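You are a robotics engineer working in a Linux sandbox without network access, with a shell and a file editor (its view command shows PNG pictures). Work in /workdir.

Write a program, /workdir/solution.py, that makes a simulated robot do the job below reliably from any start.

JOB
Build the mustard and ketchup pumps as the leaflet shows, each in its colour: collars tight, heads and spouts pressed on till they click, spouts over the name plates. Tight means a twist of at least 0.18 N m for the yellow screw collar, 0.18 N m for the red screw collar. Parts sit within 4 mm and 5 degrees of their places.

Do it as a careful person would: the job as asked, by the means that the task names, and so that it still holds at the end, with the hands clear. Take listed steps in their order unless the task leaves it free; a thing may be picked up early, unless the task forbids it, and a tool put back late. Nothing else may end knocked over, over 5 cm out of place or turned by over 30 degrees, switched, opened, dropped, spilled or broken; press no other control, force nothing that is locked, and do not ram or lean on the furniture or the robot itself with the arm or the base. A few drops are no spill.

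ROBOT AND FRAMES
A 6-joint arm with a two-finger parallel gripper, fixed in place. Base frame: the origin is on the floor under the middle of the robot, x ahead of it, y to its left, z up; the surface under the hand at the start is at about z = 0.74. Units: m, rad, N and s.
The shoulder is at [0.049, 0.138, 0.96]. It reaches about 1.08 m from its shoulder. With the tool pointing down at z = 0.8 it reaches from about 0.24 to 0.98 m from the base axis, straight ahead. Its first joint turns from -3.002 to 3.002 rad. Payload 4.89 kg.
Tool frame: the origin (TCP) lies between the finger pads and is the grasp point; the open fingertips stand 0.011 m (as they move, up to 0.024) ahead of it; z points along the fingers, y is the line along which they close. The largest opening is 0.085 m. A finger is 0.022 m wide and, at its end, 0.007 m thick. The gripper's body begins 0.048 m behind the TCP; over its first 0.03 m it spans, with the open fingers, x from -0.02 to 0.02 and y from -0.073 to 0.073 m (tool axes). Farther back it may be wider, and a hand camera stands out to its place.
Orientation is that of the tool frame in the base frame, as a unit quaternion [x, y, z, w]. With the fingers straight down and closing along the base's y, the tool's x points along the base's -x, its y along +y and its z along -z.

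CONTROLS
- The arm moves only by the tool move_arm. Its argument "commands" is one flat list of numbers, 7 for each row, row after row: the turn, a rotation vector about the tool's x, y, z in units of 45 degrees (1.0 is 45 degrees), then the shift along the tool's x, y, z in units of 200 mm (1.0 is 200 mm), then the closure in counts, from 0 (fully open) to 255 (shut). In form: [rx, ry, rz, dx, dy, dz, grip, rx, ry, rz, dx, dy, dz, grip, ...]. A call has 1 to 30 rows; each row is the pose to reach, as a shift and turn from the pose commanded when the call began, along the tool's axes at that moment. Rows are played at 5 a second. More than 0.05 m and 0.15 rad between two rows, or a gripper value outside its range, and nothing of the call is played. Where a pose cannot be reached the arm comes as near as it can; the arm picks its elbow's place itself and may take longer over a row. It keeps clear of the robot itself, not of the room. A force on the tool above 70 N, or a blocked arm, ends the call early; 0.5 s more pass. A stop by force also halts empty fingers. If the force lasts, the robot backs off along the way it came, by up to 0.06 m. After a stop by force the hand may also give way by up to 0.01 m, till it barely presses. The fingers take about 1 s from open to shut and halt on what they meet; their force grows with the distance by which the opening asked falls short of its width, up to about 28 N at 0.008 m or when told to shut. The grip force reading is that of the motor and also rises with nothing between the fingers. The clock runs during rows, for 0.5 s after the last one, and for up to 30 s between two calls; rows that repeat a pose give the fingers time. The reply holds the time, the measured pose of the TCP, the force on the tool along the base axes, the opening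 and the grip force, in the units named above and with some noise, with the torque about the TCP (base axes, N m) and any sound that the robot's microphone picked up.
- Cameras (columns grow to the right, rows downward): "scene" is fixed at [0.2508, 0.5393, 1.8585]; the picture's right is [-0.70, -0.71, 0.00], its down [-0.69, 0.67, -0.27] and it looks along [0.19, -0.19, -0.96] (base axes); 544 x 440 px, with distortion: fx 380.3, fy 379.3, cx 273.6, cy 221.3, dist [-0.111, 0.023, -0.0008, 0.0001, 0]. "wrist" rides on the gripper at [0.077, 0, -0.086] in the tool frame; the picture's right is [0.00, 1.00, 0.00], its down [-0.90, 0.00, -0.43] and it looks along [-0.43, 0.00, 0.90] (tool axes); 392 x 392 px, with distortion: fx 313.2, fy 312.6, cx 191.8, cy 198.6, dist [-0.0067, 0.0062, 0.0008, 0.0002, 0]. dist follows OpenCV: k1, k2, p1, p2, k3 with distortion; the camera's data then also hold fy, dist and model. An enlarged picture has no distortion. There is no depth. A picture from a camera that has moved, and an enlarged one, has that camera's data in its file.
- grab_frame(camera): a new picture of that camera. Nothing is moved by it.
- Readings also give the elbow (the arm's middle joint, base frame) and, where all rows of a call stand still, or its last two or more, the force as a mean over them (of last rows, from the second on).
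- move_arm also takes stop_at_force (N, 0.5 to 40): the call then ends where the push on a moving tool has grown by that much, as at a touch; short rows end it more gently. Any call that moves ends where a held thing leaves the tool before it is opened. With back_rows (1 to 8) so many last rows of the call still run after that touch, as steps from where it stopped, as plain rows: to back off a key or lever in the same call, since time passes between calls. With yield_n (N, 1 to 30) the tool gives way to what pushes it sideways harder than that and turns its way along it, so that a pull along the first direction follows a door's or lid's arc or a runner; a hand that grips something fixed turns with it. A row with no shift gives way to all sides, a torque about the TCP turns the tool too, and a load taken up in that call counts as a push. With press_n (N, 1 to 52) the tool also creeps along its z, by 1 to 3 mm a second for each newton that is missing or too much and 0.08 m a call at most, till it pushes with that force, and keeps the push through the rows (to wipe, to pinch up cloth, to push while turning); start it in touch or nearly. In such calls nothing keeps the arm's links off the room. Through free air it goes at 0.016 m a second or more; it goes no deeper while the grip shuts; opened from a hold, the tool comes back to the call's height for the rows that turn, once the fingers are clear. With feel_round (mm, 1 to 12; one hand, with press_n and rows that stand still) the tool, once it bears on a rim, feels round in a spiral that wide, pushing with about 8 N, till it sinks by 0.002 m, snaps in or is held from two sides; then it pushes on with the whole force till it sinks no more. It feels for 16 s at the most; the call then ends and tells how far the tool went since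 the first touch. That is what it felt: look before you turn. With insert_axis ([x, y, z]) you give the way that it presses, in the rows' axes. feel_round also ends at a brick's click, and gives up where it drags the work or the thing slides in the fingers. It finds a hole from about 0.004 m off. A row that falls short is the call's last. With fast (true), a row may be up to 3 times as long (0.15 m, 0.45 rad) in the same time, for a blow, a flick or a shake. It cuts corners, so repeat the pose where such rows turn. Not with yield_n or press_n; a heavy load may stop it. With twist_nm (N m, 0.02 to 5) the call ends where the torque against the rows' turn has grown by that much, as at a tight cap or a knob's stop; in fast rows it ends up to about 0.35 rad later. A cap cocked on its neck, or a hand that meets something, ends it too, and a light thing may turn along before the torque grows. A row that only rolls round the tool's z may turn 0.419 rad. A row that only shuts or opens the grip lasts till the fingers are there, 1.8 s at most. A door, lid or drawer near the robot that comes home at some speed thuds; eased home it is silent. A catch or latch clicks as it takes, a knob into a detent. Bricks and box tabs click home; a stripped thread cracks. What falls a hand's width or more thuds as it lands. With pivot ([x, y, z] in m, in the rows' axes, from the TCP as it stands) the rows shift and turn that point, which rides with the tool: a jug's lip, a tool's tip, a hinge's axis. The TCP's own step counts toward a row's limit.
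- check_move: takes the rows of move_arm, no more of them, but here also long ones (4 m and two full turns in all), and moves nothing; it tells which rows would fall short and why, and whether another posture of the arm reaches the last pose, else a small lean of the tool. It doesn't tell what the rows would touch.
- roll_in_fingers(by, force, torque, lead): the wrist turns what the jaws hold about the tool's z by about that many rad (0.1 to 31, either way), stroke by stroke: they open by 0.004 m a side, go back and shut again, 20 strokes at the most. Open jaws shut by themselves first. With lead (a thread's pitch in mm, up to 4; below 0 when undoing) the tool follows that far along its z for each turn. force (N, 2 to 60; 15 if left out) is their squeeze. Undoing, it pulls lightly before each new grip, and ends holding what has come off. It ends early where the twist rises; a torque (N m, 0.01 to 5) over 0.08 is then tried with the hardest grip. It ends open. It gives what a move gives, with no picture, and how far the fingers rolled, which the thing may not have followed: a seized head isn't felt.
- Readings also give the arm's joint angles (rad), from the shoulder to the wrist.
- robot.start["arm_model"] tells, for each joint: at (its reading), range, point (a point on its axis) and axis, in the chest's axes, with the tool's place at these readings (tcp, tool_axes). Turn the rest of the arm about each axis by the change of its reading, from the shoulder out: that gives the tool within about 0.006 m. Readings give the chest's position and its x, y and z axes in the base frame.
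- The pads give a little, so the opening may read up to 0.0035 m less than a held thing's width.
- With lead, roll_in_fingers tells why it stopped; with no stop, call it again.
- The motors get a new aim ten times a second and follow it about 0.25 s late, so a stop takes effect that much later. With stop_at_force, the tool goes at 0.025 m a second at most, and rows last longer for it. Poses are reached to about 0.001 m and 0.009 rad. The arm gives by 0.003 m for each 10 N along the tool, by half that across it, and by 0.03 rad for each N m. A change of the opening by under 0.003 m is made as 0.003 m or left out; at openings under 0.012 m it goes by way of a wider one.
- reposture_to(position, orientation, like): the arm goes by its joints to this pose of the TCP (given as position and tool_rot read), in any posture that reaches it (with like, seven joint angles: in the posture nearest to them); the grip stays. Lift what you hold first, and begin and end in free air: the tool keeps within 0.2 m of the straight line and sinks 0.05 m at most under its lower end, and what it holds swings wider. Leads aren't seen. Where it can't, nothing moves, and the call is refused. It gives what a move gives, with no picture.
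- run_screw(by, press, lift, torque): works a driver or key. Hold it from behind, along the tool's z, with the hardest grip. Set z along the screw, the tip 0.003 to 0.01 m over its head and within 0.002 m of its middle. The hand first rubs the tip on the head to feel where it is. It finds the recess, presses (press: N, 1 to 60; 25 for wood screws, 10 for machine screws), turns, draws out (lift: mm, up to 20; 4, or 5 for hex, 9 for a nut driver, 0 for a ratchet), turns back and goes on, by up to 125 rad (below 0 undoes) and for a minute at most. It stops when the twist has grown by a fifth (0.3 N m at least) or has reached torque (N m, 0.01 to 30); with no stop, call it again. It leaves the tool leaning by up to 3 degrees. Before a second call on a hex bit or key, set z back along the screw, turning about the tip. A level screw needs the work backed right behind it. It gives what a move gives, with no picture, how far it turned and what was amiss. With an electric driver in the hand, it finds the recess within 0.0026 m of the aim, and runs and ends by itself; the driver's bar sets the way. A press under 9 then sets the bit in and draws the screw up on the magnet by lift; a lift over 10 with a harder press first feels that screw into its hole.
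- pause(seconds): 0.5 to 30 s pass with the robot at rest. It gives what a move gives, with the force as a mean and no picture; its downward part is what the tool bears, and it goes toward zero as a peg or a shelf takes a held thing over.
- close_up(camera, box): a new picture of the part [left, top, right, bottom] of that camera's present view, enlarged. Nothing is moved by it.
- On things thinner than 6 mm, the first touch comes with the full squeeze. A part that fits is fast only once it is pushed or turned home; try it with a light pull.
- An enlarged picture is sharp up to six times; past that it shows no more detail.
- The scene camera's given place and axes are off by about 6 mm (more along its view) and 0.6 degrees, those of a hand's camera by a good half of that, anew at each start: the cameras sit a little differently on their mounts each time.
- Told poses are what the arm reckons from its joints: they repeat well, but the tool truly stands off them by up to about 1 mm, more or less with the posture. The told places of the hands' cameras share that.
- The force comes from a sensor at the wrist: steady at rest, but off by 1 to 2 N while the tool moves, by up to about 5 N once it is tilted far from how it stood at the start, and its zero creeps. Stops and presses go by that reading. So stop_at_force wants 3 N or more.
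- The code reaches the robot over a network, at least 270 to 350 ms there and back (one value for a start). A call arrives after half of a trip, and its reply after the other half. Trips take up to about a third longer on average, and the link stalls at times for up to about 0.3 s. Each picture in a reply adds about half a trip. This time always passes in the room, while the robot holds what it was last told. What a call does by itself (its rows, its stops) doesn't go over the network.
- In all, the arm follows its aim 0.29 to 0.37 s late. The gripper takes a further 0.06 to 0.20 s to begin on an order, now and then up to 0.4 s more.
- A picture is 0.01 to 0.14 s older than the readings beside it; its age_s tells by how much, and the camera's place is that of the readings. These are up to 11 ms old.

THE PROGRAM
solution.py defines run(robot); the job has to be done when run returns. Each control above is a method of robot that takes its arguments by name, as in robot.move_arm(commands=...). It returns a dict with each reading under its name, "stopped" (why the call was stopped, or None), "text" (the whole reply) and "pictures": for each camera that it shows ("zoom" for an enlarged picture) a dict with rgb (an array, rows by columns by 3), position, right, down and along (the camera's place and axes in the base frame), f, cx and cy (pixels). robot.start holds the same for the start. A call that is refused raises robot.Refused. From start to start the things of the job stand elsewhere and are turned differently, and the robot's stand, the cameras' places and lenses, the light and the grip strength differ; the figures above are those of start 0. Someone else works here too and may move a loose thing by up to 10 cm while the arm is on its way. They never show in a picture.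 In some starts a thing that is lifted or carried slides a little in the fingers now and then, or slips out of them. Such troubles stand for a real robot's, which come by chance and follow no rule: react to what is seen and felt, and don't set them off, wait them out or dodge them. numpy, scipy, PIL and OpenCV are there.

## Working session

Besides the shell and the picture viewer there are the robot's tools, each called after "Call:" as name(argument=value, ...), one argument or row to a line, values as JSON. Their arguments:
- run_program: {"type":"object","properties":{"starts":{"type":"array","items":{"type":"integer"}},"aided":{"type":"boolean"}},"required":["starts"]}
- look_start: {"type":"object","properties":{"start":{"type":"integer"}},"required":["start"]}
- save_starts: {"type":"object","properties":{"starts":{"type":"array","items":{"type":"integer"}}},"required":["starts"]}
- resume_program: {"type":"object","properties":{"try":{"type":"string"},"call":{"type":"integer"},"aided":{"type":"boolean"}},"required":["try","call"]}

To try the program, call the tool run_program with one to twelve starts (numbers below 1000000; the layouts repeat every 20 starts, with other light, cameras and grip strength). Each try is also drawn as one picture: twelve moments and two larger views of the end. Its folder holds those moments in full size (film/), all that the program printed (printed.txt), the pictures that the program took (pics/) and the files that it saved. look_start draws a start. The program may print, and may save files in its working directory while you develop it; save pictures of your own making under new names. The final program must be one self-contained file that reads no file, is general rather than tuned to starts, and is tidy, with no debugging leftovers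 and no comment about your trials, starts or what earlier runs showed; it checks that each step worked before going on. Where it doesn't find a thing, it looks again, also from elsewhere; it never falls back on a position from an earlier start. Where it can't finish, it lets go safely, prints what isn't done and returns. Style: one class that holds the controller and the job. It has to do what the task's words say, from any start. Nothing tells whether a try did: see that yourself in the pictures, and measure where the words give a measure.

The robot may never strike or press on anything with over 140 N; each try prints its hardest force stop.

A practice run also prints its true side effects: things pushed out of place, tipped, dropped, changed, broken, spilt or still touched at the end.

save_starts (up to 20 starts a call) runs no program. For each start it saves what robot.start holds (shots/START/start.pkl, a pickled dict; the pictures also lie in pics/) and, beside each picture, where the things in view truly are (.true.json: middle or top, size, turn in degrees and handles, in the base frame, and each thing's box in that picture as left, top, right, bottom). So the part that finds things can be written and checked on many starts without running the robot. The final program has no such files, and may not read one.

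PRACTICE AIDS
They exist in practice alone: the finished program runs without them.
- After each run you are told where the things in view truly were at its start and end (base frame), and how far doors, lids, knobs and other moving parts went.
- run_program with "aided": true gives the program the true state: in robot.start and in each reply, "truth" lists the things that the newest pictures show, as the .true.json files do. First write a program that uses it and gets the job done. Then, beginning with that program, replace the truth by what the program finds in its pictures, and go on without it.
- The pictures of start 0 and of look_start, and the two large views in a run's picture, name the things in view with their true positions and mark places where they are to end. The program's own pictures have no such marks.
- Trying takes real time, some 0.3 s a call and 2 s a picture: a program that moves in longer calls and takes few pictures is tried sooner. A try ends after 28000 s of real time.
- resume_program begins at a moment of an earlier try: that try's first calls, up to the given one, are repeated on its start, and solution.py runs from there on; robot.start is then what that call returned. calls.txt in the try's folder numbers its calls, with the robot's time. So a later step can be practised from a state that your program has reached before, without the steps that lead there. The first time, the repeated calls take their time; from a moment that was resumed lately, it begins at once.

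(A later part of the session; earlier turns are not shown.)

```bash
cd /workdir && cat src/b_see.py
```

```text
class PumpBuilder:
    """The arm's controller and the job."""

    def __init__(self, robot):
        self.robot = robot
        self.things = []
        self.pumps = {colour: {} for colour in COLOURS}
        self.table = None
        self.held = None
        self.hold = None
        self.clicked = False
        self.mount_error = np.eye(4)
        self.white = np.ones(3, np.float32)
        self.tries = np.random.default_rng(0).normal(size=(1500, 12))
        self.tries[0] = 0
        self.note(robot.start)
        self.lens = self.view_from(robot.start['pictures']['wrist'])
        self.mount = inverse(self.tool) @ self.lens.camera
        self.aperture = WIDEST
        self.aim = self.tool

    def note(self, reply):
        self.tool = pose(reply['position'], Rotation.from_quat(reply['tool_rot']).as_rotvec())
        self.opening = reply['grip_width']
        self.clicked |= any(sound in str(reply.get('heard')) for sound in ('snap', 'click'))
        if self.held:
            self.held.pose = self.tool @ inverse(self.hold.tool)
        return reply

    def others(self, *but):
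        """The things whose places are known, apart from some."""
        return [thing for thing in self.things
                if not thing.lost and not any(thing is other for other in but)]

    def built(self):
        return [part for pump in self.pumps.values() for part in pump.values()]

    # ------------------------------------------------------------------------------ pictures

    def view_from(self, picture):
        axes = np.c_[picture['right'], picture['down'], picture['along']]
        image = cv2.GaussianBlur(picture['rgb'].astype(np.float32), (0, 0), 0.8)
        return SimpleNamespace(
            image=image, paint=paint_of(image / self.white),
            camera=pose(picture['position'], Rotation.from_matrix(axes).as_rotvec()),
            focal=np.array([picture['f'], picture.get('fy', picture['f'])]),
            centre=np.array([picture['cx'], picture['cy']]),
            dist=picture.get('dist', np.zeros(5)), tool=self.tool, opening=self.opening)

    def photo(self, *things):
        """A picture from the wrist, enlarged on some things or else whole."""
        self.note(self.robot.pause(seconds=0.5))
        if not things:
            return self.view_from(self.robot.grab_frame(camera='wrist')['pictures']['wrist'])
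        self.lens.camera = self.tool @ self.mount
        points = np.vstack([carried(t.pose, SHAPES[t.kind].skin) for t in things])
        size = self.lens.image.shape[0]
        pixels = self.project(self.lens, points).clip(0, size)
        low, high = pixels.min(axis=0), pixels.max(axis=0)
        half = int(np.clip((high - low).max() / 2 + 25, 50, size / 2))
        u, v = np.clip((low + high) / 2, half, size - half).astype(int).tolist()
        reply = self.robot.close_up(camera='wrist', box=[u - half, v - half, u + half, v + half])
        return self.view_from(reply['pictures']['zoom'])

    def camera_of(self, view):
        return view.camera @ self.mount_error

    def project(self, view, points):
        camera = self.camera_of(view)
        local = (points - camera[:3, 3]) @ camera[:3, :3]
        flat = local[..., :2] / local[..., 2:].clip(1e-3)
        k1, k2, p1, p2, k3 = view.dist
        r2 = np.sum(flat ** 2, axis=-1, keepdims=True).clip(0, 2)
        scale = 1 + r2 * (k1 + r2 * (k2 + r2 * k3)) + 2 * (flat @ (p2, p1))[..., None]
        return ((flat * scale + r2 * (p2, p1)) * view.focal + view.centre).astype(np.float32)

    def sample(self, view, layers, points):
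        pixels = self.project(view, points).reshape(len(points), -1, 2)
        values = cv2.remap(layers, pixels, None, cv2.INTER_LINEAR, borderMode=cv2.BORDER_REPLICATE)
        return values.reshape(*points.shape[:-1], -1)

    @staticmethod
    def unhidden(points, eye, hiders):
        """Which points no solid hides from the eye; hiders are (solids, frame, margin)."""
        sight = unit(eye - points)[:, None] * np.geomspace(2 * MM, 0.2, 30)[:, None]
        free = np.ones(len(points), bool)
        for solids, frame, margin in hiders:
            free &= distance_to(solids, frame, points[:, None] + sight).min(axis=1) > margin
        return free

    def visible(self, thing, view, points):
        """Which of a thing's points a picture shows."""
        hiders = [(SHAPES[thing.kind].solids, thing.pose, -0.4 * MM),
                  (fingers(view.opening), view.tool, 0.5 * MM)]
        hiders += [(SHAPES[other.kind].solids, other.pose, -0.4 * MM) for other in self.others(thing)
                   if self.gap(thing, other) < 0.1]
        pixels = self.project(view, points)
        shown = np.all((pixels > 4) & (pixels < np.array(view.image.shape[1::-1]) - 5), axis=1)
        if shown.any():
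            shown[shown] = self.unhidden(points[shown], self.camera_of(view)[:3, 3], hiders)
        return shown

    @staticmethod
    def middle(thing):
        return carried(thing.pose, SHAPES[thing.kind].middle[None])[0]

    def gap(self, one, other):
        """The room between the balls that enclose two things."""
        return (np.linalg.norm(self.middle(one) - self.middle(other))
                - SHAPES[one.kind].radius - SHAPES[other.kind].radius)

    @staticmethod
    def contour(thing, eye):
        """Points and tangents of a thing's edges and flanks, as seen from the eye."""
        form = SHAPES[thing.kind]
        curves = [*form.edges, *(form.soft_edges if thing.pose[2, 2] < 0.98 else ())]
        for start, end, diameter in form.tubes:
            axis = unit(np.subtract(end, start))
            toward = (eye - thing.pose[:3, 3]) @ thing.pose[:3, :3] / MM - start
            toward -= axis * (toward @ axis)
            sin = diameter / 2 / max(np.linalg.norm(toward), diameter)
            for cos in np.sqrt(1 - sin ** 2) * np.array([-1, 1]):
                flank = diameter / 2 * (cos * np.cross(axis, unit(toward)) + sin * unit(toward))
                curves.append(line(start + flank, end + flank))
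        curves = np.vstack(curves)
        points = carried(thing.pose, curves[:, :3] * MM)
        tangents = curves[:, 3:] @ thing.pose[:3, :3].T
        broadside = np.linalg.norm(np.cross(unit(eye - points), tangents), axis=1) > 0.2
        return points[broadside], tangents[broadside]

    def edges_near(self, view, points, tangents, normals, reach):
        """Offsets and strengths of the clearest edges across each point of a contour."""
        pixel = np.linalg.norm(points - view.camera[:3, 3], axis=1).mean() / view.focal[0]
        step = max(pixel / 2, reach / 80)
        across = np.arange(-int(reach / step) - 8, int(reach / step) + 9) * step
        along = np.linspace(-1, 1, 5) * max(0.6 * MM, 1.5 * pixel)
        grid = (points[:, None, None] + across[:, None, None] * normals[:, None, None]
                + along[:, None] * tangents[:, None, None])
        profile = self.sample(view, view.image, grid).mean(axis=2)
        slope = np.linalg.norm(profile[:, 2:] - profile[:, :-2], axis=2) * max(pixel / step, 1) / 2
        before, here, after = slope[:, :-2], slope[:, 1:-1], slope[:, 2:]
        summit = ((after - before) / (2 * here - before - after).clip(1e-6)).clip(-1, 1) / 2
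        rival = cv2.dilate(here, np.ones((1, 2 * int(4 * pixel / step) + 1), np.uint8))
        strength = ((here > before) & (here >= after)) * here ** 2 / (here ** 2 + 9)
        strength *= np.sqrt(here / rival.clip(1e-6))
        best = np.argsort(-strength, axis=1)[:, :8]
        return (np.take_along_axis(across[2:-2] + step * summit, best, axis=1),
                np.take_along_axis(strength, best, axis=1), np.full(len(points), pixel))

    def fit(self, thing, views, spread, pivot=None, mount_spread=(0,) * 6):
        """Moves a thing's pose onto the edges in some pictures; tells how well it matches.

        The spreads are the expected errors (mm and degrees) of the thing, along and about the
        axes of the pivot, and of the camera on its mount.
        """
        pivot = pose(thing.pose[:3, 3]) if pivot is None else pivot
        spread = np.r_[spread, mount_spread] * np.tile(np.repeat([MM, DEG], 3), 2)
        extent = max(spread[:3].max(), spread[3:6].max() * SHAPES[thing.kind].radius, spread[6:9].max())
        moved, match, scatter = np.zeros(12), 0.0, 1.0
        while scatter * extent > 0.2 * MM:
            rows = []
            for view in views:
                camera = self.camera_of(view)
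                points, tangents = self.contour(thing, camera[:3, 3])
                shown = self.visible(thing, view, points)
                if shown.sum() < 8:
                    continue
                points, tangents = points[shown], tangents[shown]
                normals = unit(np.cross(camera[:3, 3] - points, tangents))
                slopes = [sign * vectors @ frame[:3, :3] for sign, frame in ((1, pivot), (-1, camera))
                          for vectors in (normals, np.cross(points - frame[:3, 3], normals))]
                reach = 3 * scatter * extent + 1 * MM
                rows.append((np.hstack(slopes) * spread,
                             *self.edges_near(view, points, tangents, normals, reach)))
            thing.seen = sum(len(row[0]) for row in rows)
            if not rows:
                return 0.0
            step, match = self.align(*map(np.concatenate, zip(*rows)), moved, scatter, extent)
            moved += step
            step = step * spread
            shifted = pivot @ pose(step[:3], step[3:6])
            thing.pose = shifted @ inverse(pivot) @ thing.pose
            pivot = shifted
            self.mount_error = self.mount_error @ pose(step[6:9], step[9:])
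            scatter *= 0.55
        return match

    def align(self, slopes, offsets, strengths, pixels, moved, scatter, extent):
        """The step, in spreads, that best lays a contour on edges: searched, then solved."""
        blur = np.maximum(max(0.4 * scatter * extent, 0.25 * MM), 0.6 * pixels)[:, None]

        def pull(shift, some=slice(None)):
            miss = (shift[..., None] - offsets[some]) / blur[some]
            return strengths[some] * np.exp(-0.5 * miss ** 2)

        some = slice(None, None, 1 + len(slopes) // 160)
        tries = self.tries * scatter
        merit = pull(tries @ slopes[some].T, some).max(axis=2).mean(axis=1)
        step = tries[np.argmax(merit - 0.004 * np.sum((moved + tries) ** 2, axis=1))]
        for _ in range(4):
            pulls = pull(slopes @ step)
            wanted = np.take_along_axis(offsets, pulls.argmax(axis=1)[:, None], axis=1)[:, 0]
            weighted = slopes.T * pulls.max(axis=1) / (1.2 * MM) ** 2
            step = np.linalg.solve(weighted @ slopes + np.eye(12), weighted @ wanted - moved)
        return step, pull(slopes @ step).max(axis=1).mean()

    @staticmethod
    def spots(thing):
        """Points on a thing's painted surfaces, by the channel of their paint."""
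        spots = {}
        for solid in SHAPES[thing.kind].solids:
            if solid.paint:
                channel = PAINTS.index(thing.colour if solid.paint == 'own' else solid.paint)
                points = skin([solid], max(4 * MM, solid.half.max() / 6))
                spots.setdefault(channel, []).append(carried(thing.pose, points))
        return {channel: np.vstack(points) for channel, points in spots.items()}

    def shown_spots(self, thing, view):
        """The spots that face the camera and that nothing hides."""
        eye = self.camera_of(view)[:3, 3]
        for channel, points in self.spots(thing).items():
            outward = points + 2 * MM * unit(eye - points)
            facing = distance_to(SHAPES[thing.kind].solids, thing.pose, outward) > 0.7 * MM
            points = points[facing & self.visible(thing, view, points)]
            if len(points):
                yield channel, points

    def paint_match(self, thing, views):
        """The share of a thing's visible surface that has the paint it should."""
        hits = [self.sample(view, view.paint, points)[:, channel]
                for view in views for channel, points in self.shown_spots(thing, view)]
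        return np.concatenate([np.full(4, 0.35), *hits]).mean()

    def chart(self, views, corner, cells, cell, level):
        """The edges (as doubled angles) and the paints that pictures show on a level plane."""
        total = np.zeros((cells[1], cells[0], len(PAINTS) + 3), np.float32)
        plane = np.array([[cell, 0, corner[0]], [0, cell, corner[1]], [0, 0, level], [0, 0, 1]])
        for view in views:
            camera = self.camera_of(view)
            free = np.ones(view.image.shape[:2], np.float32)
            hiders = [(solid, view.tool) for solid in fingers(view.opening)]
            hiders += [(solid, t.pose) for t in self.others() for solid in SHAPES[t.kind].solids]
            for solid, frame in hiders:
                points = carried(frame, skin([solid], max(solid.corner, solid.half.max() / 2)))
                if points[:, 2].max() > level + 5 * MM:
                    points[:, 2] = points[:, 2].clip(level)
                    pixels = self.project(view, points).clip(-3000, 3000).astype(np.int32)
                    cv2.fillConvexPoly(free, cv2.convexHull(pixels), 0)
            lens = np.c_[np.diag(np.r_[view.focal, 0])[:, :2], np.r_[view.centre, 1]]
            warp = lens @ inverse(camera)[:3] @ plane
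            soft = cv2.GaussianBlur(view.image, (0, 0), 0.4 * cell * view.focal[0] / (camera[2, 3] - level))
            image, paint, free = (
                cv2.warpPerspective(layer, warp, cells, flags=cv2.INTER_LINEAR | cv2.WARP_INVERSE_MAP)
                for layer in (soft, view.paint, free))
            dx, dy = (cv2.Sobel(image, -1, *order, scale=1 / 8) for order in ((1, 0), (0, 1)))
            xx, yy, xy = (np.einsum('ijk,ijk->ij', *pair) for pair in ((dx, dx), (dy, dy), (dx, dy)))
            edges = np.dstack([yy - xx, -2 * xy]) / (xx + yy + 60)[..., None]
            total += np.dstack([edges, paint, free]) * cv2.erode(free, None)[..., None]
        return np.ascontiguousarray(np.moveaxis(total[..., :-1] / total[..., -1:].clip(0.5), -1, 0))

    def stencil(self, thing, level_step):
        """A thing from straight above: its edge points with their directions, and its spots."""
        eye = thing.pose[:3, 3] + 5 * UP
        hiders = [(SHAPES[thing.kind].solids, thing.pose, -0.4 * MM)]
        points, tangents = self.contour(thing, eye)
        shown = self.unhidden(points, eye, hiders)
        groups = {None: np.c_[points, np.arctan2(tangents[:, 1], tangents[:, 0])][shown]}
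        for channel, points in self.spots(thing).items():
            inside = distance_to(hiders[0][0], thing.pose, points - 3 * MM * UP) < -1 * MM
            shown = self.unhidden(points, eye, hiders) & inside
            groups[channel] = np.c_[points, 0 * shown][shown]
        for key, rows in groups.items():
            rows[:, 2] = TABLE + np.round((rows[:, 2] - TABLE) / level_step) * level_step
            most = 70 if key is None else 24
            groups[key] = rows[np.linspace(0, len(rows) - 1, min(most, len(rows))).astype(int)]
        return {key: rows for key, rows in groups.items() if len(rows)}

    @staticmethod
    def stencil_score(stencil, charts, yaw, cell, rim):
        """How well a stencil, turned by a yaw, matches the charts at every place inside their rim."""
        score = 1
        for channel, rows in stencil.items():
            total = 0
            places = np.round(carried(yawed(yaw), rows[:, :3])[:, :2] / cell).astype(int) + rim
            for (x, y), (level, angle) in zip(places, rows[:, 2:].tolist()):
                window = charts(level)[:, y:y - 2 * rim, x:x - 2 * rim]
                if channel is None:
                    total += window[0] * np.float32(np.cos(2 * (angle + yaw)))
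                    total += window[1] * np.float32(np.sin(2 * (angle + yaw)))
                else:
                    total += window[2 + channel]
            score *= (total.clip(0) / len(rows)) ** (1 if channel is None else 1 / max(len(stencil) - 1, 1))
        return score

    def candidates(self, kind, colour, views, area, rests):
        """Guesses, the likeliest first, at a thing that rests in an area in one of some ways."""
        form = SHAPES[kind]
        cell = np.clip(form.radius / 26, 2 * MM, 5 * MM)
        rim = int(form.radius / cell) + 3
        corner = np.array(area[:2])
        cells = tuple((((area[2:] - corner) / cell).astype(int) + 2 * rim).tolist())
        charts = lru_cache(60)(partial(self.chart, views, corner - rim * cell, cells, cell))
        guesses = []
        for rest in rests:
            stencil = self.stencil(thing_at(kind, colour, rest), 1.5 * cell)
            period = form.period if abs(rest[2, 2]) > 0.99 else 2 * np.pi
            best = best_yaw = np.float32(0)
            for yaw in np.arange(0, period or 0.01, min(1.6 * cell / form.radius, 0.15)):
                score = self.stencil_score(stencil, charts, yaw, cell, rim)
                best, best_yaw = np.maximum(best, score), np.where(score > best, yaw, best_yaw)
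            for y, x in np.argwhere((best == cv2.dilate(best, np.ones((9, 9)))) & (best > 0.08)):
                place = pose((*(corner + cell * np.array([x, y])), 0), (0, 0, best_yaw[y, x]))
                guesses.append(thing_at(kind, colour, place @ rest, merit=best[y, x]))
        return (guess for guess in by_merit(guesses) if self.plausible(guess))

    def plausible(self, guess):
        """Whether a thing could be there: on the table or on another thing, and not inside one."""
        middle = self.middle(guess)
        points = carried(guess.pose, SHAPES[guess.kind].skin)
        drop = points[:, 2].min() - TABLE
        for other in self.others():
            if self.gap(guess, other) < 0.01:
                solids = SHAPES[other.kind].solids
                if np.mean(distance_to(solids, other.pose, 0.7 * points + 0.3 * middle) < 0) > 0.15:
                    return False
                drop = min(drop, distance_to(solids, other.pose, points).min())
        return drop < 8 * MM and self.on_table(middle, -0.01)

    def outline_table(self, views):
        """The outline of the table's top, as a convex polygon."""
        cell, corner = 8 * MM, np.array(WORK_AREA[:2]) - 0.2
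        green = self.chart(views, corner, (175, 240), cell, TABLE)[2 + PAINTS.index('table')] > 0.6
        green = cv2.morphologyEx(green.astype(np.uint8), cv2.MORPH_OPEN, np.ones((5, 5)))
        if green.sum() < 2000:
            raise RuntimeError('the table was not found')
        return (corner + cell * cv2.convexHull(cv2.findNonZero(green))).astype(np.float32)

    def on_table(self, point, margin):
        return cv2.pointPolygonTest(self.table, tuple(point[:2]), True) > margin

    def find(self, kind, colour, views):
        """Looks for a thing standing on the table; gives the best guess or None."""
        guesses = list(islice(self.candidates(kind, colour, views, WORK_AREA, [resting(kind, np.eye(4))]), 8))
        for guess in guesses:
            guess.merit *= self.paint_match(guess, views)
        guesses = by_merit(guesses)[:3]
        for guess in guesses:
            guess.merit *= self.fit(guess, views, (3, 3, 0, 0, 0, 2))
        return next(iter(by_merit(guesses)), None)

    def in_blocks(self, kind, colour):
        """Guesses at a plunger or a spout in the free holes of the drying blocks."""
        guesses = [thing_at(kind, colour, block.pose @ pose(np.array(hole) * MM, (0, 0, yaw)))
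                   for block in self.others() if block.kind == 'block'
                   for hole in BLOCK_HOLES.get(kind, ())
                   for yaw in ((0, np.pi) if SHAPES[kind].period else (0,))]
        return [guess for guess in guesses
                if all(np.linalg.norm((guess.pose - other.pose)[:3, 3]) > 0.01
                       for other in self.others() if other.kind == kind)]

    def weigh(self, guesses, views, spread):
        """Fits guesses to some pictures; gives those that differ, by the edges that bear them out."""
        guesses = [guess for guess in guesses if self.paint_match(guess, views) > 0.1]
        for guess in guesses:
            guess.match = self.fit(guess, views, spread, pose(self.middle(guess)))
            guess.paint = self.paint_match(guess, views)
            likelihood = 1.15 if guess.pose[2, 2] > 0.99 else 1
            sunk = TABLE - carried(guess.pose, SHAPES[guess.kind].skin)[:, 2].min()
            guess.merit = (guess.seen * (guess.match - 0.2) * min(0.4 + guess.paint, 1) * likelihood
                           * np.interp(sunk, (2 * MM, 8 * MM), (1, 0.5)))
        kept = []
        for guess in by_merit(guesses):
            if not any(self.alike(guess, other) for other in kept):
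                kept.append(guess)
        return kept

    def alike(self, one, other):
        """Whether two guesses at a thing come to the same."""
        change = inverse(one.pose) @ other.pose
        return (np.linalg.norm(self.middle(one) - self.middle(other)) < 6 * MM and change[2, 2] > 0.98
                and (SHAPES[one.kind].period < 2 * np.pi or change[0, 0] > 0.95))

    def find_in_block(self, kind, colour, views):
        """Looks for a part standing in a drying block; gives the best guess or None."""
        guesses = self.weigh(self.in_blocks(kind, colour), views, (1.5, 1.5, 0, 1, 1, 4))
        return max((guess for guess in guesses if guess.match > 0.45), default=None,
                   key=lambda guess: guess.match * min(guess.paint, 0.3))

    def strays(self, part, views):
        """Places on the table that have a part's paint and where nothing known is."""
        cell, corner = 4 * MM, np.array(WORK_AREA[:2])
        paint = self.chart(views, corner, (250, 380), cell, TABLE + 4 * MM)[2 + min(self.spots(part))]
        _, _, sizes, middles = cv2.connectedComponentsWithStats((paint > 0.4).astype(np.uint8))
        places = [np.r_[corner + cell * middle, TABLE] for middle in middles[1:][np.argsort(-sizes[1:, -1])]]
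        return [place for place in places if self.on_table(place, 0.005)]
```

```bash
cd /workdir && cat src/c_move.py src/z_dev.py ed.py lg.py ex8.py
```

```text
    # ------------------------------------------------------------------------------ moving

    @staticmethod
    def between(start, goal, shares):
        """Poses along a way on which the last joint keeps off its limits.

        A short way is straight; a long one curves round the robot.
        """
        roll = np.diff(arm_at(np.array([start, goal])).roll)[0]
        swing = turn_of(inverse(start) @ goal @ yawed(-roll))
        poses = np.array([start @ pose(turn=share * swing) @ yawed(share * roll) for share in shares])
        poses[:, :3, 3] = start[:3, 3] + shares[:, None] * (goal - start)[:3, 3]
        if np.linalg.norm((goal - start)[:2, 3]) > 0.12:
            first, last = (complex(*(end[:3, 3] - SHOULDER)[:2]) for end in (start, goal))
            places = first * (last / first) ** shares
            poses[:, :2, 3] = SHOULDER[:2] + np.c_[places.real, places.imag]
        return poses

    def way(self, start, goal, shift, turn):
        """Poses from start to goal, in steps of at most that shift and turn."""
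        poses = self.between(start, goal, np.linspace(0, 1, 11))
        steps = inverse(poses[:-1]) @ poses[1:]
        count = int(10 * max(np.linalg.norm(steps[:, :3, 3], axis=1).max() / shift,
                             np.linalg.norm(turn_of(steps), axis=1).max() / turn)) + 1
        return self.between(start, goal, np.arange(1, count + 1) / count)

    def play(self, poses, **options):
        """One call of the arm through some poses, with the grip as it is asked to be."""
        strained = np.linalg.norm((self.aim - self.tool)[:3, 3]) > 2.5 * MM
        steps = inverse(self.aim if strained else self.tool) @ poses
        closure = round(255 * (1 - self.aperture / WIDEST))
        rows = np.c_[turn_of(steps) / (45 * DEG), steps[:, :3, 3] / 0.2, np.full(len(steps), closure)]
        reply = self.note(self.robot.move_arm(commands=rows.ravel().tolist(), **options))
        fell_short = 'out of reach' in reply['text']
        guarded = options and not reply['stopped'] and not fell_short
        self.aim = poses[-1] if guarded else self.tool
        if self.held and self.opening < self.hold.width - 6 * MM:
            self.lose('it slipped out of the fingers')
        if reply['stopped'] and self.held and 'force' not in reply['stopped']:
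            self.lose(reply['stopped'])
        if fell_short or (reply['stopped'] and not options):
            raise RuntimeError(f"the arm did not get there ({reply['stopped']})")
        return reply

    def lose(self, why):
        part, self.held = self.held, None
        part.lost = True
        raise RuntimeError(f'the {part.kind} was lost: {why}')

    def move(self, goal, force=None):
        """Moves the tool straight to a pose; with a force, slowly and only up to that touch."""
        options = {'stop_at_force': force} if force else {}
        shift = 5 * MM if force else 30 * MM if self.held else 42 * MM
        poses = self.way(self.tool, goal, shift, 0.13)
        for chunk in np.array_split(poses, 1 + len(poses) // (30 if force else 22)):
            reply = self.play(chunk, **options)
            if reply['stopped']:
                break
        return reply

    def settle(self, goal):
        """Moves to a pose and takes out what error is left."""
        for _ in range(3):
            self.move(goal)
            error = inverse(goal) @ self.tool
            if np.linalg.norm(error[:3, 3]) < 0.5 * MM and np.linalg.norm(turn_of(error)) < 0.005:
                break

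    def set_grip(self, aperture):
        self.aperture = min(aperture, WIDEST)
        return self.play(self.tool[None])

    def hand_points(self, opening, laden):
        """Points on the hand and its load, in the tool frame."""
        hand = hand_skin(round(opening, 3))
        if not laden:
            return hand
        return np.vstack([hand, carried(inverse(self.hold.tool), SHAPES[self.held.kind].skin)])

    def clearance(self, tools, opening, laden=False, close_to=()):
        """The least room round the arm, the hand and its load at each pose; -1 out of reach.

        The fingertips may all but touch the table and the things that they work on.
        """
        arm = arm_at(tools)
        hand = self.hand_points(opening, laden)
        points = np.concatenate([carried(tools, hand), arm.balls], axis=1)
        radii = np.broadcast_to(np.r_[3 * MM * (hand[:, 2] < -45 * MM), arm.radii], points.shape[:2])
        tips = np.broadcast_to(np.r_[hand[:, 2] > finger_reach(opening) - 16 * MM, arm.radii < 0], radii.shape)
        room = points[..., 2] - TABLE - radii
        room += 8 * MM * (tips & (room > 1 * MM))
        for thing in self.others(self.held):
            form = SHAPES[thing.kind]
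            near = np.linalg.norm(points - self.middle(thing), axis=2) - radii < form.radius + 0.03
            gaps = distance_to(form.solids, thing.pose, points[near]) - radii[near]
            if any(thing is other for other in close_to):
                gaps += 8 * MM * (tips[near] & (gaps > 1 * MM))
            room[near] = np.minimum(room[near], gaps)
        return np.where(arm.in_reach, room.min(axis=1).clip(-0.5, 0.03), -1)

    def raised(self, tool, height):
        """The pose lifted till all in the hand is above a height, and moved in or out to be in reach."""
        points = self.hand_points(self.opening, bool(self.held))
        tool = lifted(tool, max(0, height - carried(tool, points)[:, 2].min()))
        inward = unit((SHOULDER - tool[:3, 3]) * (1, 1, 0))
        ways = np.arange(-0.25, 0.255, 0.01)
        options = np.array([pose(inward * way) @ tool for way in ways])
        well_in_reach = np.convolve(arm_at(options).in_reach, np.ones(5), 'same') == 5
        return options[np.argmin(np.abs(ways) - well_in_reach)]

    def travel(self, goal):
        """Goes to a pose by the lowest way that is clear; the empty hand stays over all parts."""
        routes = []
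        for height in np.arange(0.045 if self.held else 0.17, 0.34, 0.04):
            stops = [self.tool, self.raised(self.tool, TABLE + height), self.raised(goal, TABLE + height), goal]
            poses = np.vstack([self.way(a, b, 15 * MM, 0.12) for a, b in zip(stops, stops[1:])])
            rooms = self.clearance(poses, self.opening, laden=bool(self.held))
            room = -1 if rooms.min() == -1 else rooms[2:-2].min(initial=25 * MM)
            routes.append((room - 0.02 * height, room, stops))
            if room >= 25 * MM:
                break
        _, room, stops = max(routes, key=lambda route: route[0])
        if room <= 0:
            raise RuntimeError('no clear way was found')
        for before, stop in zip(stops, stops[1:]):
            if not np.allclose(before, stop, atol=1e-4):
                self.move(stop)

    def viewpoint(self, target, heading, pitch, distance):
        """The tool pose from which the camera looks at a point."""
        ahead = pose(turn=np.full(3, 120 * DEG / np.sqrt(3)))
        camera = pose(target) @ yawed(heading) @ pitched(pitch) @ ahead @ pose((0, 0, -distance))
        return camera @ inverse(self.mount)

    def look_at(self, target, turn, pitch, distance, lowest, *things):
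        """Takes a picture of a point, as nearly from the given side as the arm can; or None."""
        heading = np.arctan2(*(target - SHOULDER)[1::-1])
        options = np.array([self.viewpoint(target, heading + share * turn * DEG,
                                           (pitch + change) * DEG, distance + farther)
                            for share in (1, 0.6, 0) for change in (0, -7, 7, -14, -21, -28)
                            for farther in (0, 0.05, 0.1)])
        usable = (self.clearance(options, self.opening) > 0.025) & (options[:, 2, 3] > lowest)
        if not usable.any():
            return None
        self.travel(options[np.argmax(usable)])
        return self.photo(*things)

    def look_round(self, target, turns, pitch, distance, *things):
        """Pictures of a point from several sides."""
        views = [self.look_at(target, turn, pitch, distance, TABLE + 0.19, *things) for turn in turns]
        return [view for view in views if view]


# ======== development logger (not part of the final program)
import pickle, time, traceback, os
np.set_printoptions(precision=2, suppress=True, linewidth=200)
def _vec(M): return np.r_[M[:3, 3] * 1000, turn_of(M) / DEG]
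def _tpose(t):
    T = pose((t['centre'][0], t['centre'][1], t['foot_top_z'][0]), (0, 0, t['yaw'] * DEG))
    return T @ pose((0, 0.024, 0)) if 'spout' in t['name'] else T
class _Spy:
    def __init__(s, robot, log): s.r = robot; s.start = robot.start; s.Refused = robot.Refused; s.n = 0; s.t = 0; s.truth = robot.start.get('truth', []); s.log = log; s.seen = {}
    def __getattr__(s, name):
        def call(**kw):
            s.n += 1; r = getattr(s.r, name)(**kw); s.t = r.get('t', s.t); s.last = r
            if r.get('truth'):
                s.truth = r['truth']
                for t in s.truth: s.seen[(t['name'], round(t['centre'][0], 2), round(t['centre'][1], 2))] = t
            if name == 'roll_in_fingers': s.log('   roll', r['text'].replace('\n', ' | ')[-900:])
            elif r.get('stopped') or r.get('heard') or 'out of reach' in r.get('text', ''):
                s.log('   reply', name, 'stopped:', (r.get('stopped') or '')[:60], 'heard:', r.get('heard'), 'F', r.get('contact_force'), 'p', r.get('position'), 'w', r.get('grip_width'), [l for l in r['text'].split('\n') if 'out of reach' in l] or '')
            return r
        return call
class Dev(PumpBuilder):
    def __init__(s, robot):
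        s.f = open('log.txt', 'w'); s.t0 = time.time(); s.rec = []; s.pics = []; s.quiet = 0
        super().__init__(_Spy(robot, s.log))
    def log(s, *a): print(f'[{s.robot.n} {s.robot.t:.0f}s {time.time() - s.t0:.0f}r]', *a, file=s.f, flush=True)
    def view_from(s, p):
        v = super().view_from(p); v.id = len(s.pics)
        s.pics.append(dict(pic={**p, 'rgb': cv2.imencode('.png', p['rgb'])[1]}, tool=s.tool, opening=s.opening, truth=s.robot.truth, call=s.robot.n)); return v
    def err(s, t, L=None):
        L = [u for u in (L or s.robot.truth) if u['name'].endswith(t.kind) and (t.colour is None or u['name'].startswith(t.colour))]
        if not L: return ''
        c = s.middle(t); u = min(L, key=lambda u: np.linalg.norm(u['centre'] - c)); p = np.degrees(SHAPES[t.kind].period) or 1e-6
        return f"truth_err {(c - u['centre']) * 1000} yaw {(np.degrees(yaw_of(t.pose)) - u['yaw'] + p / 2) % p - p / 2:.1f} tilt {angle_between(t.pose[:3, 2], UP) / DEG:.1f}/{u['tilt']}"
    def fit(s, t, views, spread, pivot=None, *kw):
        b = t.pose.copy(); m = super().fit(t, views, spread, pivot, *kw)
        if not s.quiet:
            ax = np.eye(3) if pivot is None else pivot[:3, :3]; o = b[:3, 3] if pivot is None else pivot[:3, 3]; D = t.pose @ inverse(b)
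            s.log(f'  fit {t.kind} v{views[0].id} m={m:.2f} paint={s.paint_match(t, views):.2f}', 'hand' if t is s.held else '', 'd', (carried(D, o[None])[0] - o) @ ax * 1000, turn_of(D) @ ax / DEG, s.err(t), _vec(s.mount_error) if kw else '')
            s.rec.append(dict(kind=t.kind, colour=t.colour, before=b, after=t.pose.copy(), views=[v.id for v in views], spread=spread, pivot=pivot, match=m, mount=s.mount_error.copy(), white=s.white, things=[(o.kind, o.colour, o.pose.copy()) for o in s.others(t)]))
        return m
    def quietly(s, f, *a, **kw):
        s.quiet += 1
        try: return f(*a, **kw)
        finally: s.quiet -= 1
    def desc(s, t):
        return f"{t.merit:.2f}/{getattr(t, 'match', 0):.2f} at {(s.middle(t) * 1000).round().astype(int).tolist()} inc {angle_between(t.pose[:3, 2], UP) / DEG:.0f}"
    def find(s, kind, colour, views, *a):
        r = s.quietly(super().find, kind, colour, views, *a)
        s.log(' detect', kind, colour, len(views), r and f'[{r.merit:.2f}] ' + s.desc(r) + ' ' + s.err(r, list(s.robot.seen.values()))); return r
    def weigh(s, guesses, views, spread):
        n = len(guesses); r = s.quietly(super().weigh, guesses, views, spread)
        s.log(' weigh', n, guesses and guesses[0].kind, views and f'v{views[0].id}', '; '.join(s.desc(t) for t in r[:4]), r and s.err(r[0], list(s.robot.seen.values()))); return r
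    def search_at(s, part, place):
        n = len(s.pics); s.rec.append(dict(kind=part.kind, colour=part.colour, search=place, before=part.pose.copy(), views=[n], match=0, mount=s.mount_error.copy(), white=s.white, table=s.table, things=[(o.kind, o.colour, o.pose.copy()) for o in s.others()])); rec = s.rec[-1]
        r = super().search_at(part, place); rec['after'] = part.pose.copy(); rec['views'] = list(range(n, len(s.pics))) or [n]
        s.log('NOTE search_at', part.kind, place.round(2), r, s.desc(part), s.err(part)); return r
    def calibrate(s, stand): super().calibrate(stand); s.log(' white', s.white)
    def shift(s, part): s.log('NOTE shift', part.kind); super().shift(part)
    def advance(s, *a):
        try: return super().advance(*a)
        except Exception: s.log('TROUBLE', traceback.format_exc().strip().split('\n')[-1]); raise
    def do_step(s, kind, colour): s.log('STEP', kind, colour); super().do_step(kind, colour)
    def pick(s, part, h):
        T = part.pose @ h.tool
        s.log(f' hold cost {h.cost:.2f} centre', h.centre * 1000, f'tilt {angle_between(T[:3, 2], -UP) / DEG:.0f} roll {arm_at(T[None]).roll[0]:.2f} at', T[:3, 3].round(3).tolist()); super().pick(part, h)
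    def set_down(s, place): s.log(' set_down', place[:3, 3]); super().set_down(place)
    def insert(s, colour, offset):
        p = s.held; r = super().insert(colour, offset); s.log(' insert', r, np.array(offset) * 1000, f'dz {(p.pose[2, 3] - STEPS[p.kind].seat) * 1000:.1f} w {s.opening * 1000:.1f}'); return r
def run(robot):
    d = Dev(robot)
    try: d.run()
    except Exception: d.log(traceback.format_exc()); print(traceback.format_exc()[-600:])
    finally: d.log('END'); pickle.dump(dict(pics=d.pics, rec=d.rec), open('rec.pkl', 'wb'))
def sub(f,a,b,n=1):
    s=open(f).read(); assert s.count(a)>=1,(f,a); open(f,'w').write(s.replace(a,b,n))
def between(f,a,z,b):
    """replace from a up to (not including) z"""
    s=open(f).read(); i=s.index(a); j=s.index(z,i+1); open(f,'w').write(s[:i]+b+s[j:])
A,B,C,D,Z='src/a_head.py','src/b_see.py','src/c_move.py','src/d_job.py','src/z_dev.py'
import sys,re,glob
# brief view of the logs of a run: troubles, rolls, weak fits, large truth errors
for f in sorted(glob.glob(f'runs/{sys.argv[1]}_start*/log.txt')):
    print('==',f); step=''
    for l in open(f):
        l=l.rstrip()
        if 'STEP' in l: step=l.split('STEP')[1]
        show='TROUBLE' in l or 'END' in l or 'roll t' in l or 'Traceback' in l or 'insert False' in l or 'set_down' in l or 'NOTE' in l or 'thud' in l or 'crack' in l or 'out of reach' in l
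        m=re.search(r'fit (\w+) v\d+ m=([\d.]+) paint=([\d.]+)',l)
        if m and m[1]!='leaflet' and (float(m[2])<0.52 or float(m[3])<0.4): show=True
        e=re.search(r'truth_err \[([^\]]*)\]',l)
        if e and m and m[1]!='leaflet' and max(abs(float(x)) for x in e[1].split())>3.2: show=True
        d=re.search(r'hand d \[([^\]]*)\] \[([^\]]*)\]',l)
        if d and (max(abs(float(x)) for x in d[1].split())>2.5 or max(abs(float(x)) for x in d[2].split())>2): show=True
        m=re.search(r'detect (\w+) \w+ \d+ \[([\d.]*)',l)
        if m and (l.endswith('None') or float(m[2])<0.15): show=True
        if 'roll t' in l: l=l.split('roll t')[0]+' roll '+' | '.join(x for x in l.split(' | ') if re.search('torque|stopped|roll|heard',x) and 'tool_rot' not in x)[-260:]
        if show: print(step,l[:int(sys.argv[2]) if len(sys.argv)>2 else 200])
class Drop(Dev):
    """practice experiment: lets each part fall once"""
    def pick(s, part, h):
        super().pick(part, h)
        if getattr(part, 'dropped', 0) or s.rng.random() > s.odds.get(part.kind, 1): return
        part.dropped = 1
        up, side, a = s.rng.uniform(0, .06), s.rng.uniform(0, .08), s.rng.uniform(0, 6.28)
        goal = pose((side * np.cos(a), side * np.sin(a), up)) @ s.tool @ pitched(s.rng.uniform(-.25, .25))
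        if s.clearance(goal[None], s.opening, laden=True)[0] > .005: s.move(goal)
        s.log('NOTE drop', part.kind, (part.pose[:3, 3] * 1000).round().tolist())
        s.set_grip(h.width + 25 * MM if h.width < .05 else WIDEST)
        s.lose('dropped on purpose')
    def play(s, poses, **o):
        if s.held and s.aperture > 0 and getattr(s.held, 'dropped', 0) == 1:
            held, s.held = s.held, None; held.dropped = 2
            r = super().play(poses, **o); s.held = held; return r
        return super().play(poses, **o)
def run(robot):
    d = Drop(robot); d.rng = np.random.default_rng(int(robot.start['pictures']['scene']['rgb'].sum()) % 1000); d.odds = dict(well=.5, plate=.5)
    try: d.run()
    except Exception: d.log(traceback.format_exc()); print(traceback.format_exc()[-600:])
    finally: d.log('END'); pickle.dump(dict(pics=d.pics, rec=d.rec), open('rec.pkl', 'wb'))
```

```bash
cd /workdir && sed -n 1,330p src/d_job.py
```

```text
    # ------------------------------------------------------------------------------ finding

    def sweep(self, round_):
        """Pictures of the whole table from above; every round looks from other places."""
        turn, shift = ((0, 0), (60, 0.12), (-60, -0.12))[round_]
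        views = []
        for row, x in enumerate((0.46, 0.72, 0.98)):
            for y in (-0.3, 0.02, 0.34, 0.66)[::-1 if row % 2 else 1]:
                target = np.array([x - abs(shift) / 2, y + shift, TABLE])
                views.append(self.look_at(target, turn, 78, 0.51, TABLE + 0.33))
        return [view for view in views if view]

    def locate(self, kind, colour, sweeps):
        """Adds a thing to the known ones, sweeping the table again while it is not found."""
        find = self.find_in_block if kind in BLOCK_HOLES else self.find
        while not (thing := find(kind, colour, sum(sweeps, []))) or thing.merit < 0.1 / len(sweeps):
            if len(sweeps) == 3:
                raise LookupError(f'a {kind} was not found')
            sweeps.append(self.sweep(len(sweeps)))
        self.things.append(thing)
        return thing

    def calibrate(self, stand):
        """Finds how the camera sits on its mount and its colour cast, from views of the stand."""
        views = [self.look_at(self.middle(stand), turn, pitch, distance, TABLE + 0.2, stand)
                 for turn, pitch, distance in ((-130, 65, 0.33), (-55, 80, 0.29), (0, 48, 0.34),
                                               (65, 65, 0.36), (135, 65, 0.31))]
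        views = [view for view in views if view]
        if not any(self.fit(stand, views, (5, 5, 0, 0, 0, 1.5), None, (4, 4, 8, 0.4, 0.4, 0.4)) > least
                   for least in (0.65, 0.65, 0.5)):
            raise RuntimeError('the camera could not be calibrated on the stand')
        steel = np.vstack([self.sample(view, view.image, points) for view in views
                           for channel, points in self.shown_spots(stand, view) if PAINTS[channel] == 'pale'])
        steel = steel[(steel.min(axis=1) > 70) & (steel.max(axis=1) < 240)]
        if len(steel) > 20:
            self.white = np.median(steel / steel.mean(axis=1, keepdims=True), axis=0)

    def survey(self):
        """Finds every thing of the job."""
        self.move(self.raised(self.tool, TABLE + 0.36))
        sweeps = [self.sweep(0)]
        self.table = self.outline_table(sweeps[0])
        stand = self.locate('stand', None, sweeps)
        leaflet = self.locate('leaflet', None, sweeps)
        self.calibrate(stand)
        for view in sum(sweeps, []):
            view.paint = paint_of(view.image / self.white)
        self.fit(leaflet, sweeps[0], (10, 10, 0, 0, 0, 1))
        for pump in self.pumps.values():
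            pump['stand'] = stand
        for kind in ('block', 'well', 'barrel'):
            for _ in COLOURS:
                self.locate(kind, None, sweeps)
        for kind in ('plate', 'collar', 'head'):
            for colour in COLOURS:
                self.locate(kind, colour, sweeps)
        views = []
        for block in [thing for thing in self.things if thing.kind == 'block']:
            pair = self.look_round(self.middle(block) + 0.05 * UP, (-30, 30), 55, 0.33)
            self.fit(block, pair, (2, 2, 0, 0, 0, 1))
            views += pair
        for kind in BLOCK_HOLES:
            for colour in COLOURS:
                self.locate(kind, colour, [views])

    def confirm(self, thing, view, shift=3, rise=0.3):
        """Refines a thing's pose from a picture; it is lost if that does not show it there."""
        before = thing.pose
        standing = thing.pose[2, 2] > np.cos(6 * DEG)
        lean = 0.2 if standing and thing.kind not in BLOCK_HOLES and rise < 1 else 1.2
        yaw = 0 if standing and not SHAPES[thing.kind].period else 3
        pivot = None if standing else pose(self.middle(thing))
        match = self.fit(thing, [view], (shift, shift, rise, lean, lean, yaw), pivot)
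        if match < 0.33 or self.paint_match(thing, [view]) < 0.1:
            thing.pose, thing.lost = before, True
            raise RuntimeError(f'the {thing.kind} is not where it was expected')

    def search_at(self, part, place):
        """Looks for a part near a place, however it may lie; tells whether it was found."""
        views = self.look_round(place, (0, 70, -70), 75, 0.42)
        area = (*(place[:2] - 0.16), *(place[:2] + 0.16))
        found = list(self.candidates(part.kind, part.colour, views, area, ways_to_lie(part.kind)))
        guesses = [thing_at(part.kind, part.colour, part.pose), *self.in_blocks(part.kind, part.colour)]
        for low, high, most in ((0.99, 2, 3), (0.3, 0.99, 5), (-0.3, 0.3, 8), (-0.9, -0.3, 4), (-2, -0.9, 3)):
            guesses += [guess for guess in found if low <= guess.pose[2, 2] < high][:most]
        guesses += [thing_at(part.kind, part.colour, self.seat(part.kind, colour)) for colour, pump
                    in self.pumps.items() if STEPS[part.kind].parent in pump and part.kind not in pump]
        guesses = self.weigh(guesses, views, (3, 3, 4, 5, 5, 5))
        while guesses and guesses[0].match > 0.3:
            spot = self.middle(guesses[0])
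            rivals = [guess for guess in guesses if np.linalg.norm(self.middle(guess) - spot) < 0.06]
            guesses = [guess for guess in guesses if np.linalg.norm(self.middle(guess) - spot) >= 0.06]
            close = self.look_round(spot, (-75, 0, 75), 60, 0.33, *rivals[:6])
            best = next(iter(self.weigh(rivals[:6], close, (2, 2, 2, 4, 4, 4))), None)
            if best and best.match > 0.42:
                part.pose, part.lost = best.pose, False
                if part.pose[2, 2] > np.cos(6 * DEG) and part.pose[2, 3] < TABLE + 3 * MM:
                    part.pose = pose((*part.pose[:2, 3], TABLE), (0, 0, yaw_of(part.pose)))
                    self.fit(part, close, (1.5, 1.5, 0, 0, 0, 1))
                return True
        return False

    def search(self, part):
        """Finds a lost part again: nearby first, then all over the table."""
        if self.search_at(part, np.r_[self.middle(part)[:2], TABLE]):
            return
        for round_ in range(2):
            if any(self.search_at(part, place) for place in self.strays(part, self.sweep(round_))[:3]):
                return
        raise LookupError(f'the {part.kind} was not found again')

    def search_stand(self, stand):
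        """Finds the stand again, with all that is built on it."""
        for part in self.built():
            part.lost = True
        if not (found := self.find('stand', None, self.sweep(0))):
            raise LookupError('the stand was not found again')
        self.fit(found, self.look_round(self.middle(found), (-60, 60), 65, 0.36), (3, 3, 0, 0, 0, 1))
        change = found.pose @ inverse(stand.pose)
        for part in self.things:
            if any(part is other for other in self.built()):
                part.pose, part.lost = change @ part.pose, False

    # ------------------------------------------------------------------------------ planning

    def seat(self, kind, colour):
        """Where a part belongs, going by what it is put on."""
        pump, plan = self.pumps[colour], STEPS[kind]
        parent = pump[plan.parent]
        side = -1 if colour == 'yellow' else 1
        x, y, _ = carried(parent.pose, plan.mouth[None] * (side, 1, 1))[0]
        yaw = yaw_of(pump['stand'].pose)
        if SHAPES[parent.kind].period:
            twist = (yaw_of(parent.pose) - yaw + np.pi / 2) % np.pi - np.pi / 2
            yaw += twist / 2 if kind == 'spout' else twist
        return pose((x, y, plan.seat), (0, 0, yaw))

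    def in_place(self, part, colour):
        """Whether a part, as it was last seen, is home on its seat."""
        error = inverse(self.seat(part.kind, colour)) @ part.pose
        right_way_round = SHAPES[part.kind].period < 2 * np.pi or error[0, 0] > 0.9
        down = part.clicked if STEPS[part.kind].click else error[2, 3] < 3 * MM
        return down and right_way_round and error[2, 2] > 0.99 and np.linalg.norm(error[:3, 3]) < 12 * MM

    def effort(self, tools, room):
        """The cost of working at some poses: tilt, turning of the wrist and want of room."""
        tilt = angle_between(tools[:, :3, 2], -UP)
        roll = arm_at(tools).roll
        cost = ((tilt / (30 * DEG)) ** 2 + 4 * (1 - room.clip(max=0.02) / 0.02) ** 2
                + 0.05 * np.abs(roll - arm_at(self.tool[None]).roll) + 0.04 * roll ** 2)
        return np.where(room > 2.5 * MM, cost, np.inf)

    def landing(self, part, hold, colour):
        """The cost and the turn of the easiest way to bring a part, so held, to its seat."""
        plan = STEPS[part.kind]
        seat = self.seat(part.kind, colour)
        yaws = np.arange(0, 2 * np.pi - 0.01, SHAPES[part.kind].period or 15 * DEG)
        tools = np.array([seat @ yawed(yaw) @ hold.tool for yaw in yaws])
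        poised = lifted(tools, plan.stroke)
        room = np.min([self.clearance(poses, hold.width + 14 * MM, close_to=self.pumps[colour].values())
                       for poses in (tools, backed(tools, 0.04), backed(tools, 0.08),
                                     poised, backed(poised, 0.06))], axis=0)
        cost = self.effort(tools, room)
        return cost.min(), yaws[cost.argmin()]

    def holds_for(self, part):
        """The grips with which a part can be taken, the easiest first."""
        options = []
        supports = [part] + [thing for thing in self.things if thing.kind in ('block', 'stand')]
        tilts = np.array([DOWNWARD @ pitched(tilt * DEG) for tilt in range(-180, 180, 5)])
        for rank, (point, width, depth, angles) in enumerate(GRIPS[part.kind]):
            centre = pose(np.array(point) * MM)
            forward = pose((0, 0, depth * MM - finger_reach(width * MM)))
            holds = np.concatenate([centre @ yawed(angle * DEG) @ tilts @ forward for angle in angles])
            tools = part.pose @ holds
            slant = np.abs(tools[:, 2, 1])
            possible = ((tools[:, 2, 2] < -np.cos(STEEPEST)) & (slant < slant.min() + 0.15)
                        & arm_at(tools).in_reach & arm_at(lifted(tools, 0.05)).in_reach)
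            holds, tools = holds[possible], tools[possible]
            room = np.full(len(tools), 0.03)
            for way in (0, 0.03, 0.06, 0.09):
                clear = room > 0
                room[clear] = np.minimum(room[clear], self.clearance(
                    backed(tools[clear], way), (width + 20) * MM, close_to=supports))
            sight = angle_between((holds @ self.mount)[:, :3, 3] - centre[:3, 3], UP)
            costs = self.effort(tools, room) + 0.3 * rank + (1 - sight / (30 * DEG)).clip(0)
            options += [SimpleNamespace(cost=cost, tool=hold, width=width * MM, centre=centre[:3, 3])
                        for cost, hold in zip(costs, holds) if cost < np.inf]
        return sorted(options, key=lambda hold: hold.cost)

    def choose_hold(self, part, colour):
        """The grip with which a part is most easily both taken and put in; or None."""
        best, least = None, np.inf
        for hold in self.holds_for(part):
            tilt = angle_between(hold.tool[:3, 2], -UP)
            if tilt < STEEPEST and hold.cost + 0.2 + (tilt / (30 * DEG)) ** 2 < least:
                total = hold.cost + self.landing(part, hold, colour)[0]
                if total < least:
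                    best, least = hold, total
        return best

    def free_place(self, part, hold, turn):
        """A pose on a clear part of the table at which a held part can be put, so turned; or None."""
        places = np.array([(x, y, TABLE) for x in np.arange(0.3, 0.8, 0.04) for y in np.arange(-0.5, 0.8, 0.04)
                           if self.on_table((x, y), 0.1) and 0.45 < np.hypot(x - SHOULDER[0], y) < 0.75])
        room = np.min([distance_to(SHAPES[thing.kind].solids, thing.pose, places)
                       for thing in self.others(part)], axis=0)
        merit = room.clip(max=0.16) - 0.1 * np.linalg.norm(places - part.pose[:3, 3], axis=1)
        rest = resting(part.kind, turn)
        for x, y, _ in places[np.argsort(-merit)[:6]]:
            poses = np.array([pose((x, y, 0)) @ yawed(angle * DEG) @ rest for angle in ALL_ROUND])
            tools = poses @ hold.tool
            room = np.min([self.clearance(frames, hold.width + 14 * MM, close_to=[part])
                           for frames in (tools, backed(tools, 0.08), lifted(tools, 0.05))], axis=0)
            cost = self.effort(tools, room)
            if cost.min() < np.inf:
                return poses[cost.argmin()]
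        return None

    # ------------------------------------------------------------------------------ the job

    def pick(self, part, hold):
        """Takes a part and lifts it clear."""
        self.set_grip(hold.width + 20 * MM)
        self.travel(backed(part.pose @ hold.tool, 0.09))
        self.move(backed(part.pose @ hold.tool, 0.05))
        self.confirm(part, self.photo())
        if self.move(part.pose @ hold.tool, force=8)['stopped']:
            part.lost = True
            raise RuntimeError(f'the fingers met something at the {part.kind}')
        self.confirm(part, self.photo(part), shift=1.5)
        if np.linalg.norm((self.tool - part.pose @ hold.tool)[:3, 3]) > 1.2 * MM:
            self.move(part.pose @ hold.tool, force=8)
        self.set_grip(0)
        if abs(self.opening - hold.width + 1 * MM) > 4 * MM:
            self.set_grip(hold.width + 20 * MM)
            part.lost = True
            raise RuntimeError(f'the fingers did not close on the {part.kind}')
        self.held, self.hold = part, hold
        part.origin = part.pose
        self.move(lifted(self.tool, 0.045))

    def measure_hold(self, view):
        """Finds how the part sits in the fingers."""
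        part = self.held
        pivot = self.tool.copy()
        pivot[:3, 3] = carried(part.pose, self.hold.centre[None])[0]
        fits = []
        for spread in ((1.5, 0.7, 1.5, 0.5, 2, 0.7), (5, 1, 5, 1, 8, 1.5), (8, 1, 8, 3, 16, 3)):
            part.pose = self.tool @ inverse(self.hold.tool)
            fits.append((self.fit(part, [view], spread, pivot), part.pose))
            if fits[-1][0] > 0.52:
                break
        match, frame = max(fits, key=lambda fit: fit[0])
        if match < 0.36:
            raise RuntimeError(f'the {part.kind} is not seen in the fingers')
        part.pose, self.hold.tool = frame, inverse(frame) @ self.tool

    def insert(self, colour, offset):
        """Brings the held part over its seat and lowers it; tells whether it went home."""
        part, plan = self.held, STEPS[self.held.kind]
        parent = self.pumps[colour][plan.parent]
        cost, yaw = self.landing(part, self.hold, colour)
        if cost == np.inf:
            raise RuntimeError(f'there is no room to put the {part.kind} in')

        def over_seat(height):
            return pose((*offset, height)) @ self.seat(part.kind, colour) @ yawed(yaw) @ self.hold.tool

        self.travel(backed(over_seat(plan.stroke), 0.06))
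        view = self.photo(part, parent)
        self.measure_hold(view)
        self.confirm(parent, view, shift=1.5)
        self.settle(over_seat(plan.stroke))
        self.clicked = False
        self.move(over_seat(-4 * MM), force=8)
        for force in (26, 38):
            if plan.click and not self.clicked and part.pose[2, 3] < plan.seat + 9 * MM:
                self.move(over_seat(-16 * MM), force=force)
        self.move(self.tool)
        part.clicked = self.clicked
        if part.clicked if plan.click else part.pose[2, 3] < plan.seat + 2.5 * MM:
            return True
        self.move(over_seat(plan.stroke))
        return False

    def release(self):
        self.held = None
        self.set_grip(self.hold.width + 14 * MM)
        self.move(backed(self.tool, 0.08))

    def set_down(self, place):
        """Puts the held part down at a pose."""
        tool = place @ self.hold.tool
        self.travel(lifted(tool, 0.045))
        self.move(lifted(tool, -8 * MM), force=6)
        self.release()

    def shift(self, part):
        """Moves a part that cannot go straight to its seat into the open, as upright as it can be.

        Where the part cannot be taken at all, it is a neighbour in the way that is moved.
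        """
        holds = self.holds_for(part)
        for incline in (90,) if part.kind in BLOCK_HOLES else (0, 70, 90):
            options = [(hold, pose(turn=side * incline * DEG * hold.tool[:3, 1]))
                       for hold in holds for side in ((1, -1) if incline else (1,))]
            options = [(hold.cost + (tilt / (30 * DEG)) ** 2, hold, turn) for hold, turn in options
                       if (tilt := angle_between((turn @ hold.tool)[:3, 2], -UP)) < STEEPEST]
            for _, hold, turn in sorted(options, key=lambda option: option[0])[:60]:
                if (place := self.free_place(part, hold, turn)) is not None:
                    self.pick(part, hold)
                    self.measure_hold(self.photo(part))
                    self.set_down(place)
                    part.lost = incline > 0
                    return
        for other in sorted(self.others(part, *self.built()), key=lambda other: self.gap(part, other)):
            if other.kind in STEPS and other.kind not in BLOCK_HOLES and self.holds_for(other):
                other.lost = True
                in_the_way = len(self.holds_for(part)) > len(holds)
                other.lost = False
                if in_the_way:
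                    return self.shift(other)
        raise RuntimeError(f'the {part.kind} cannot be reached')

    def fit_part(self, part, hold, colour):
        """Takes a part from where it is, puts it in its place and looks how it sits."""
        self.pick(part, hold)
        offsets = [(0, 0), (0, 0)] + [(size * np.cos(a), size * np.sin(a)) for size in (1.2 * MM, 2.2 * MM)
```

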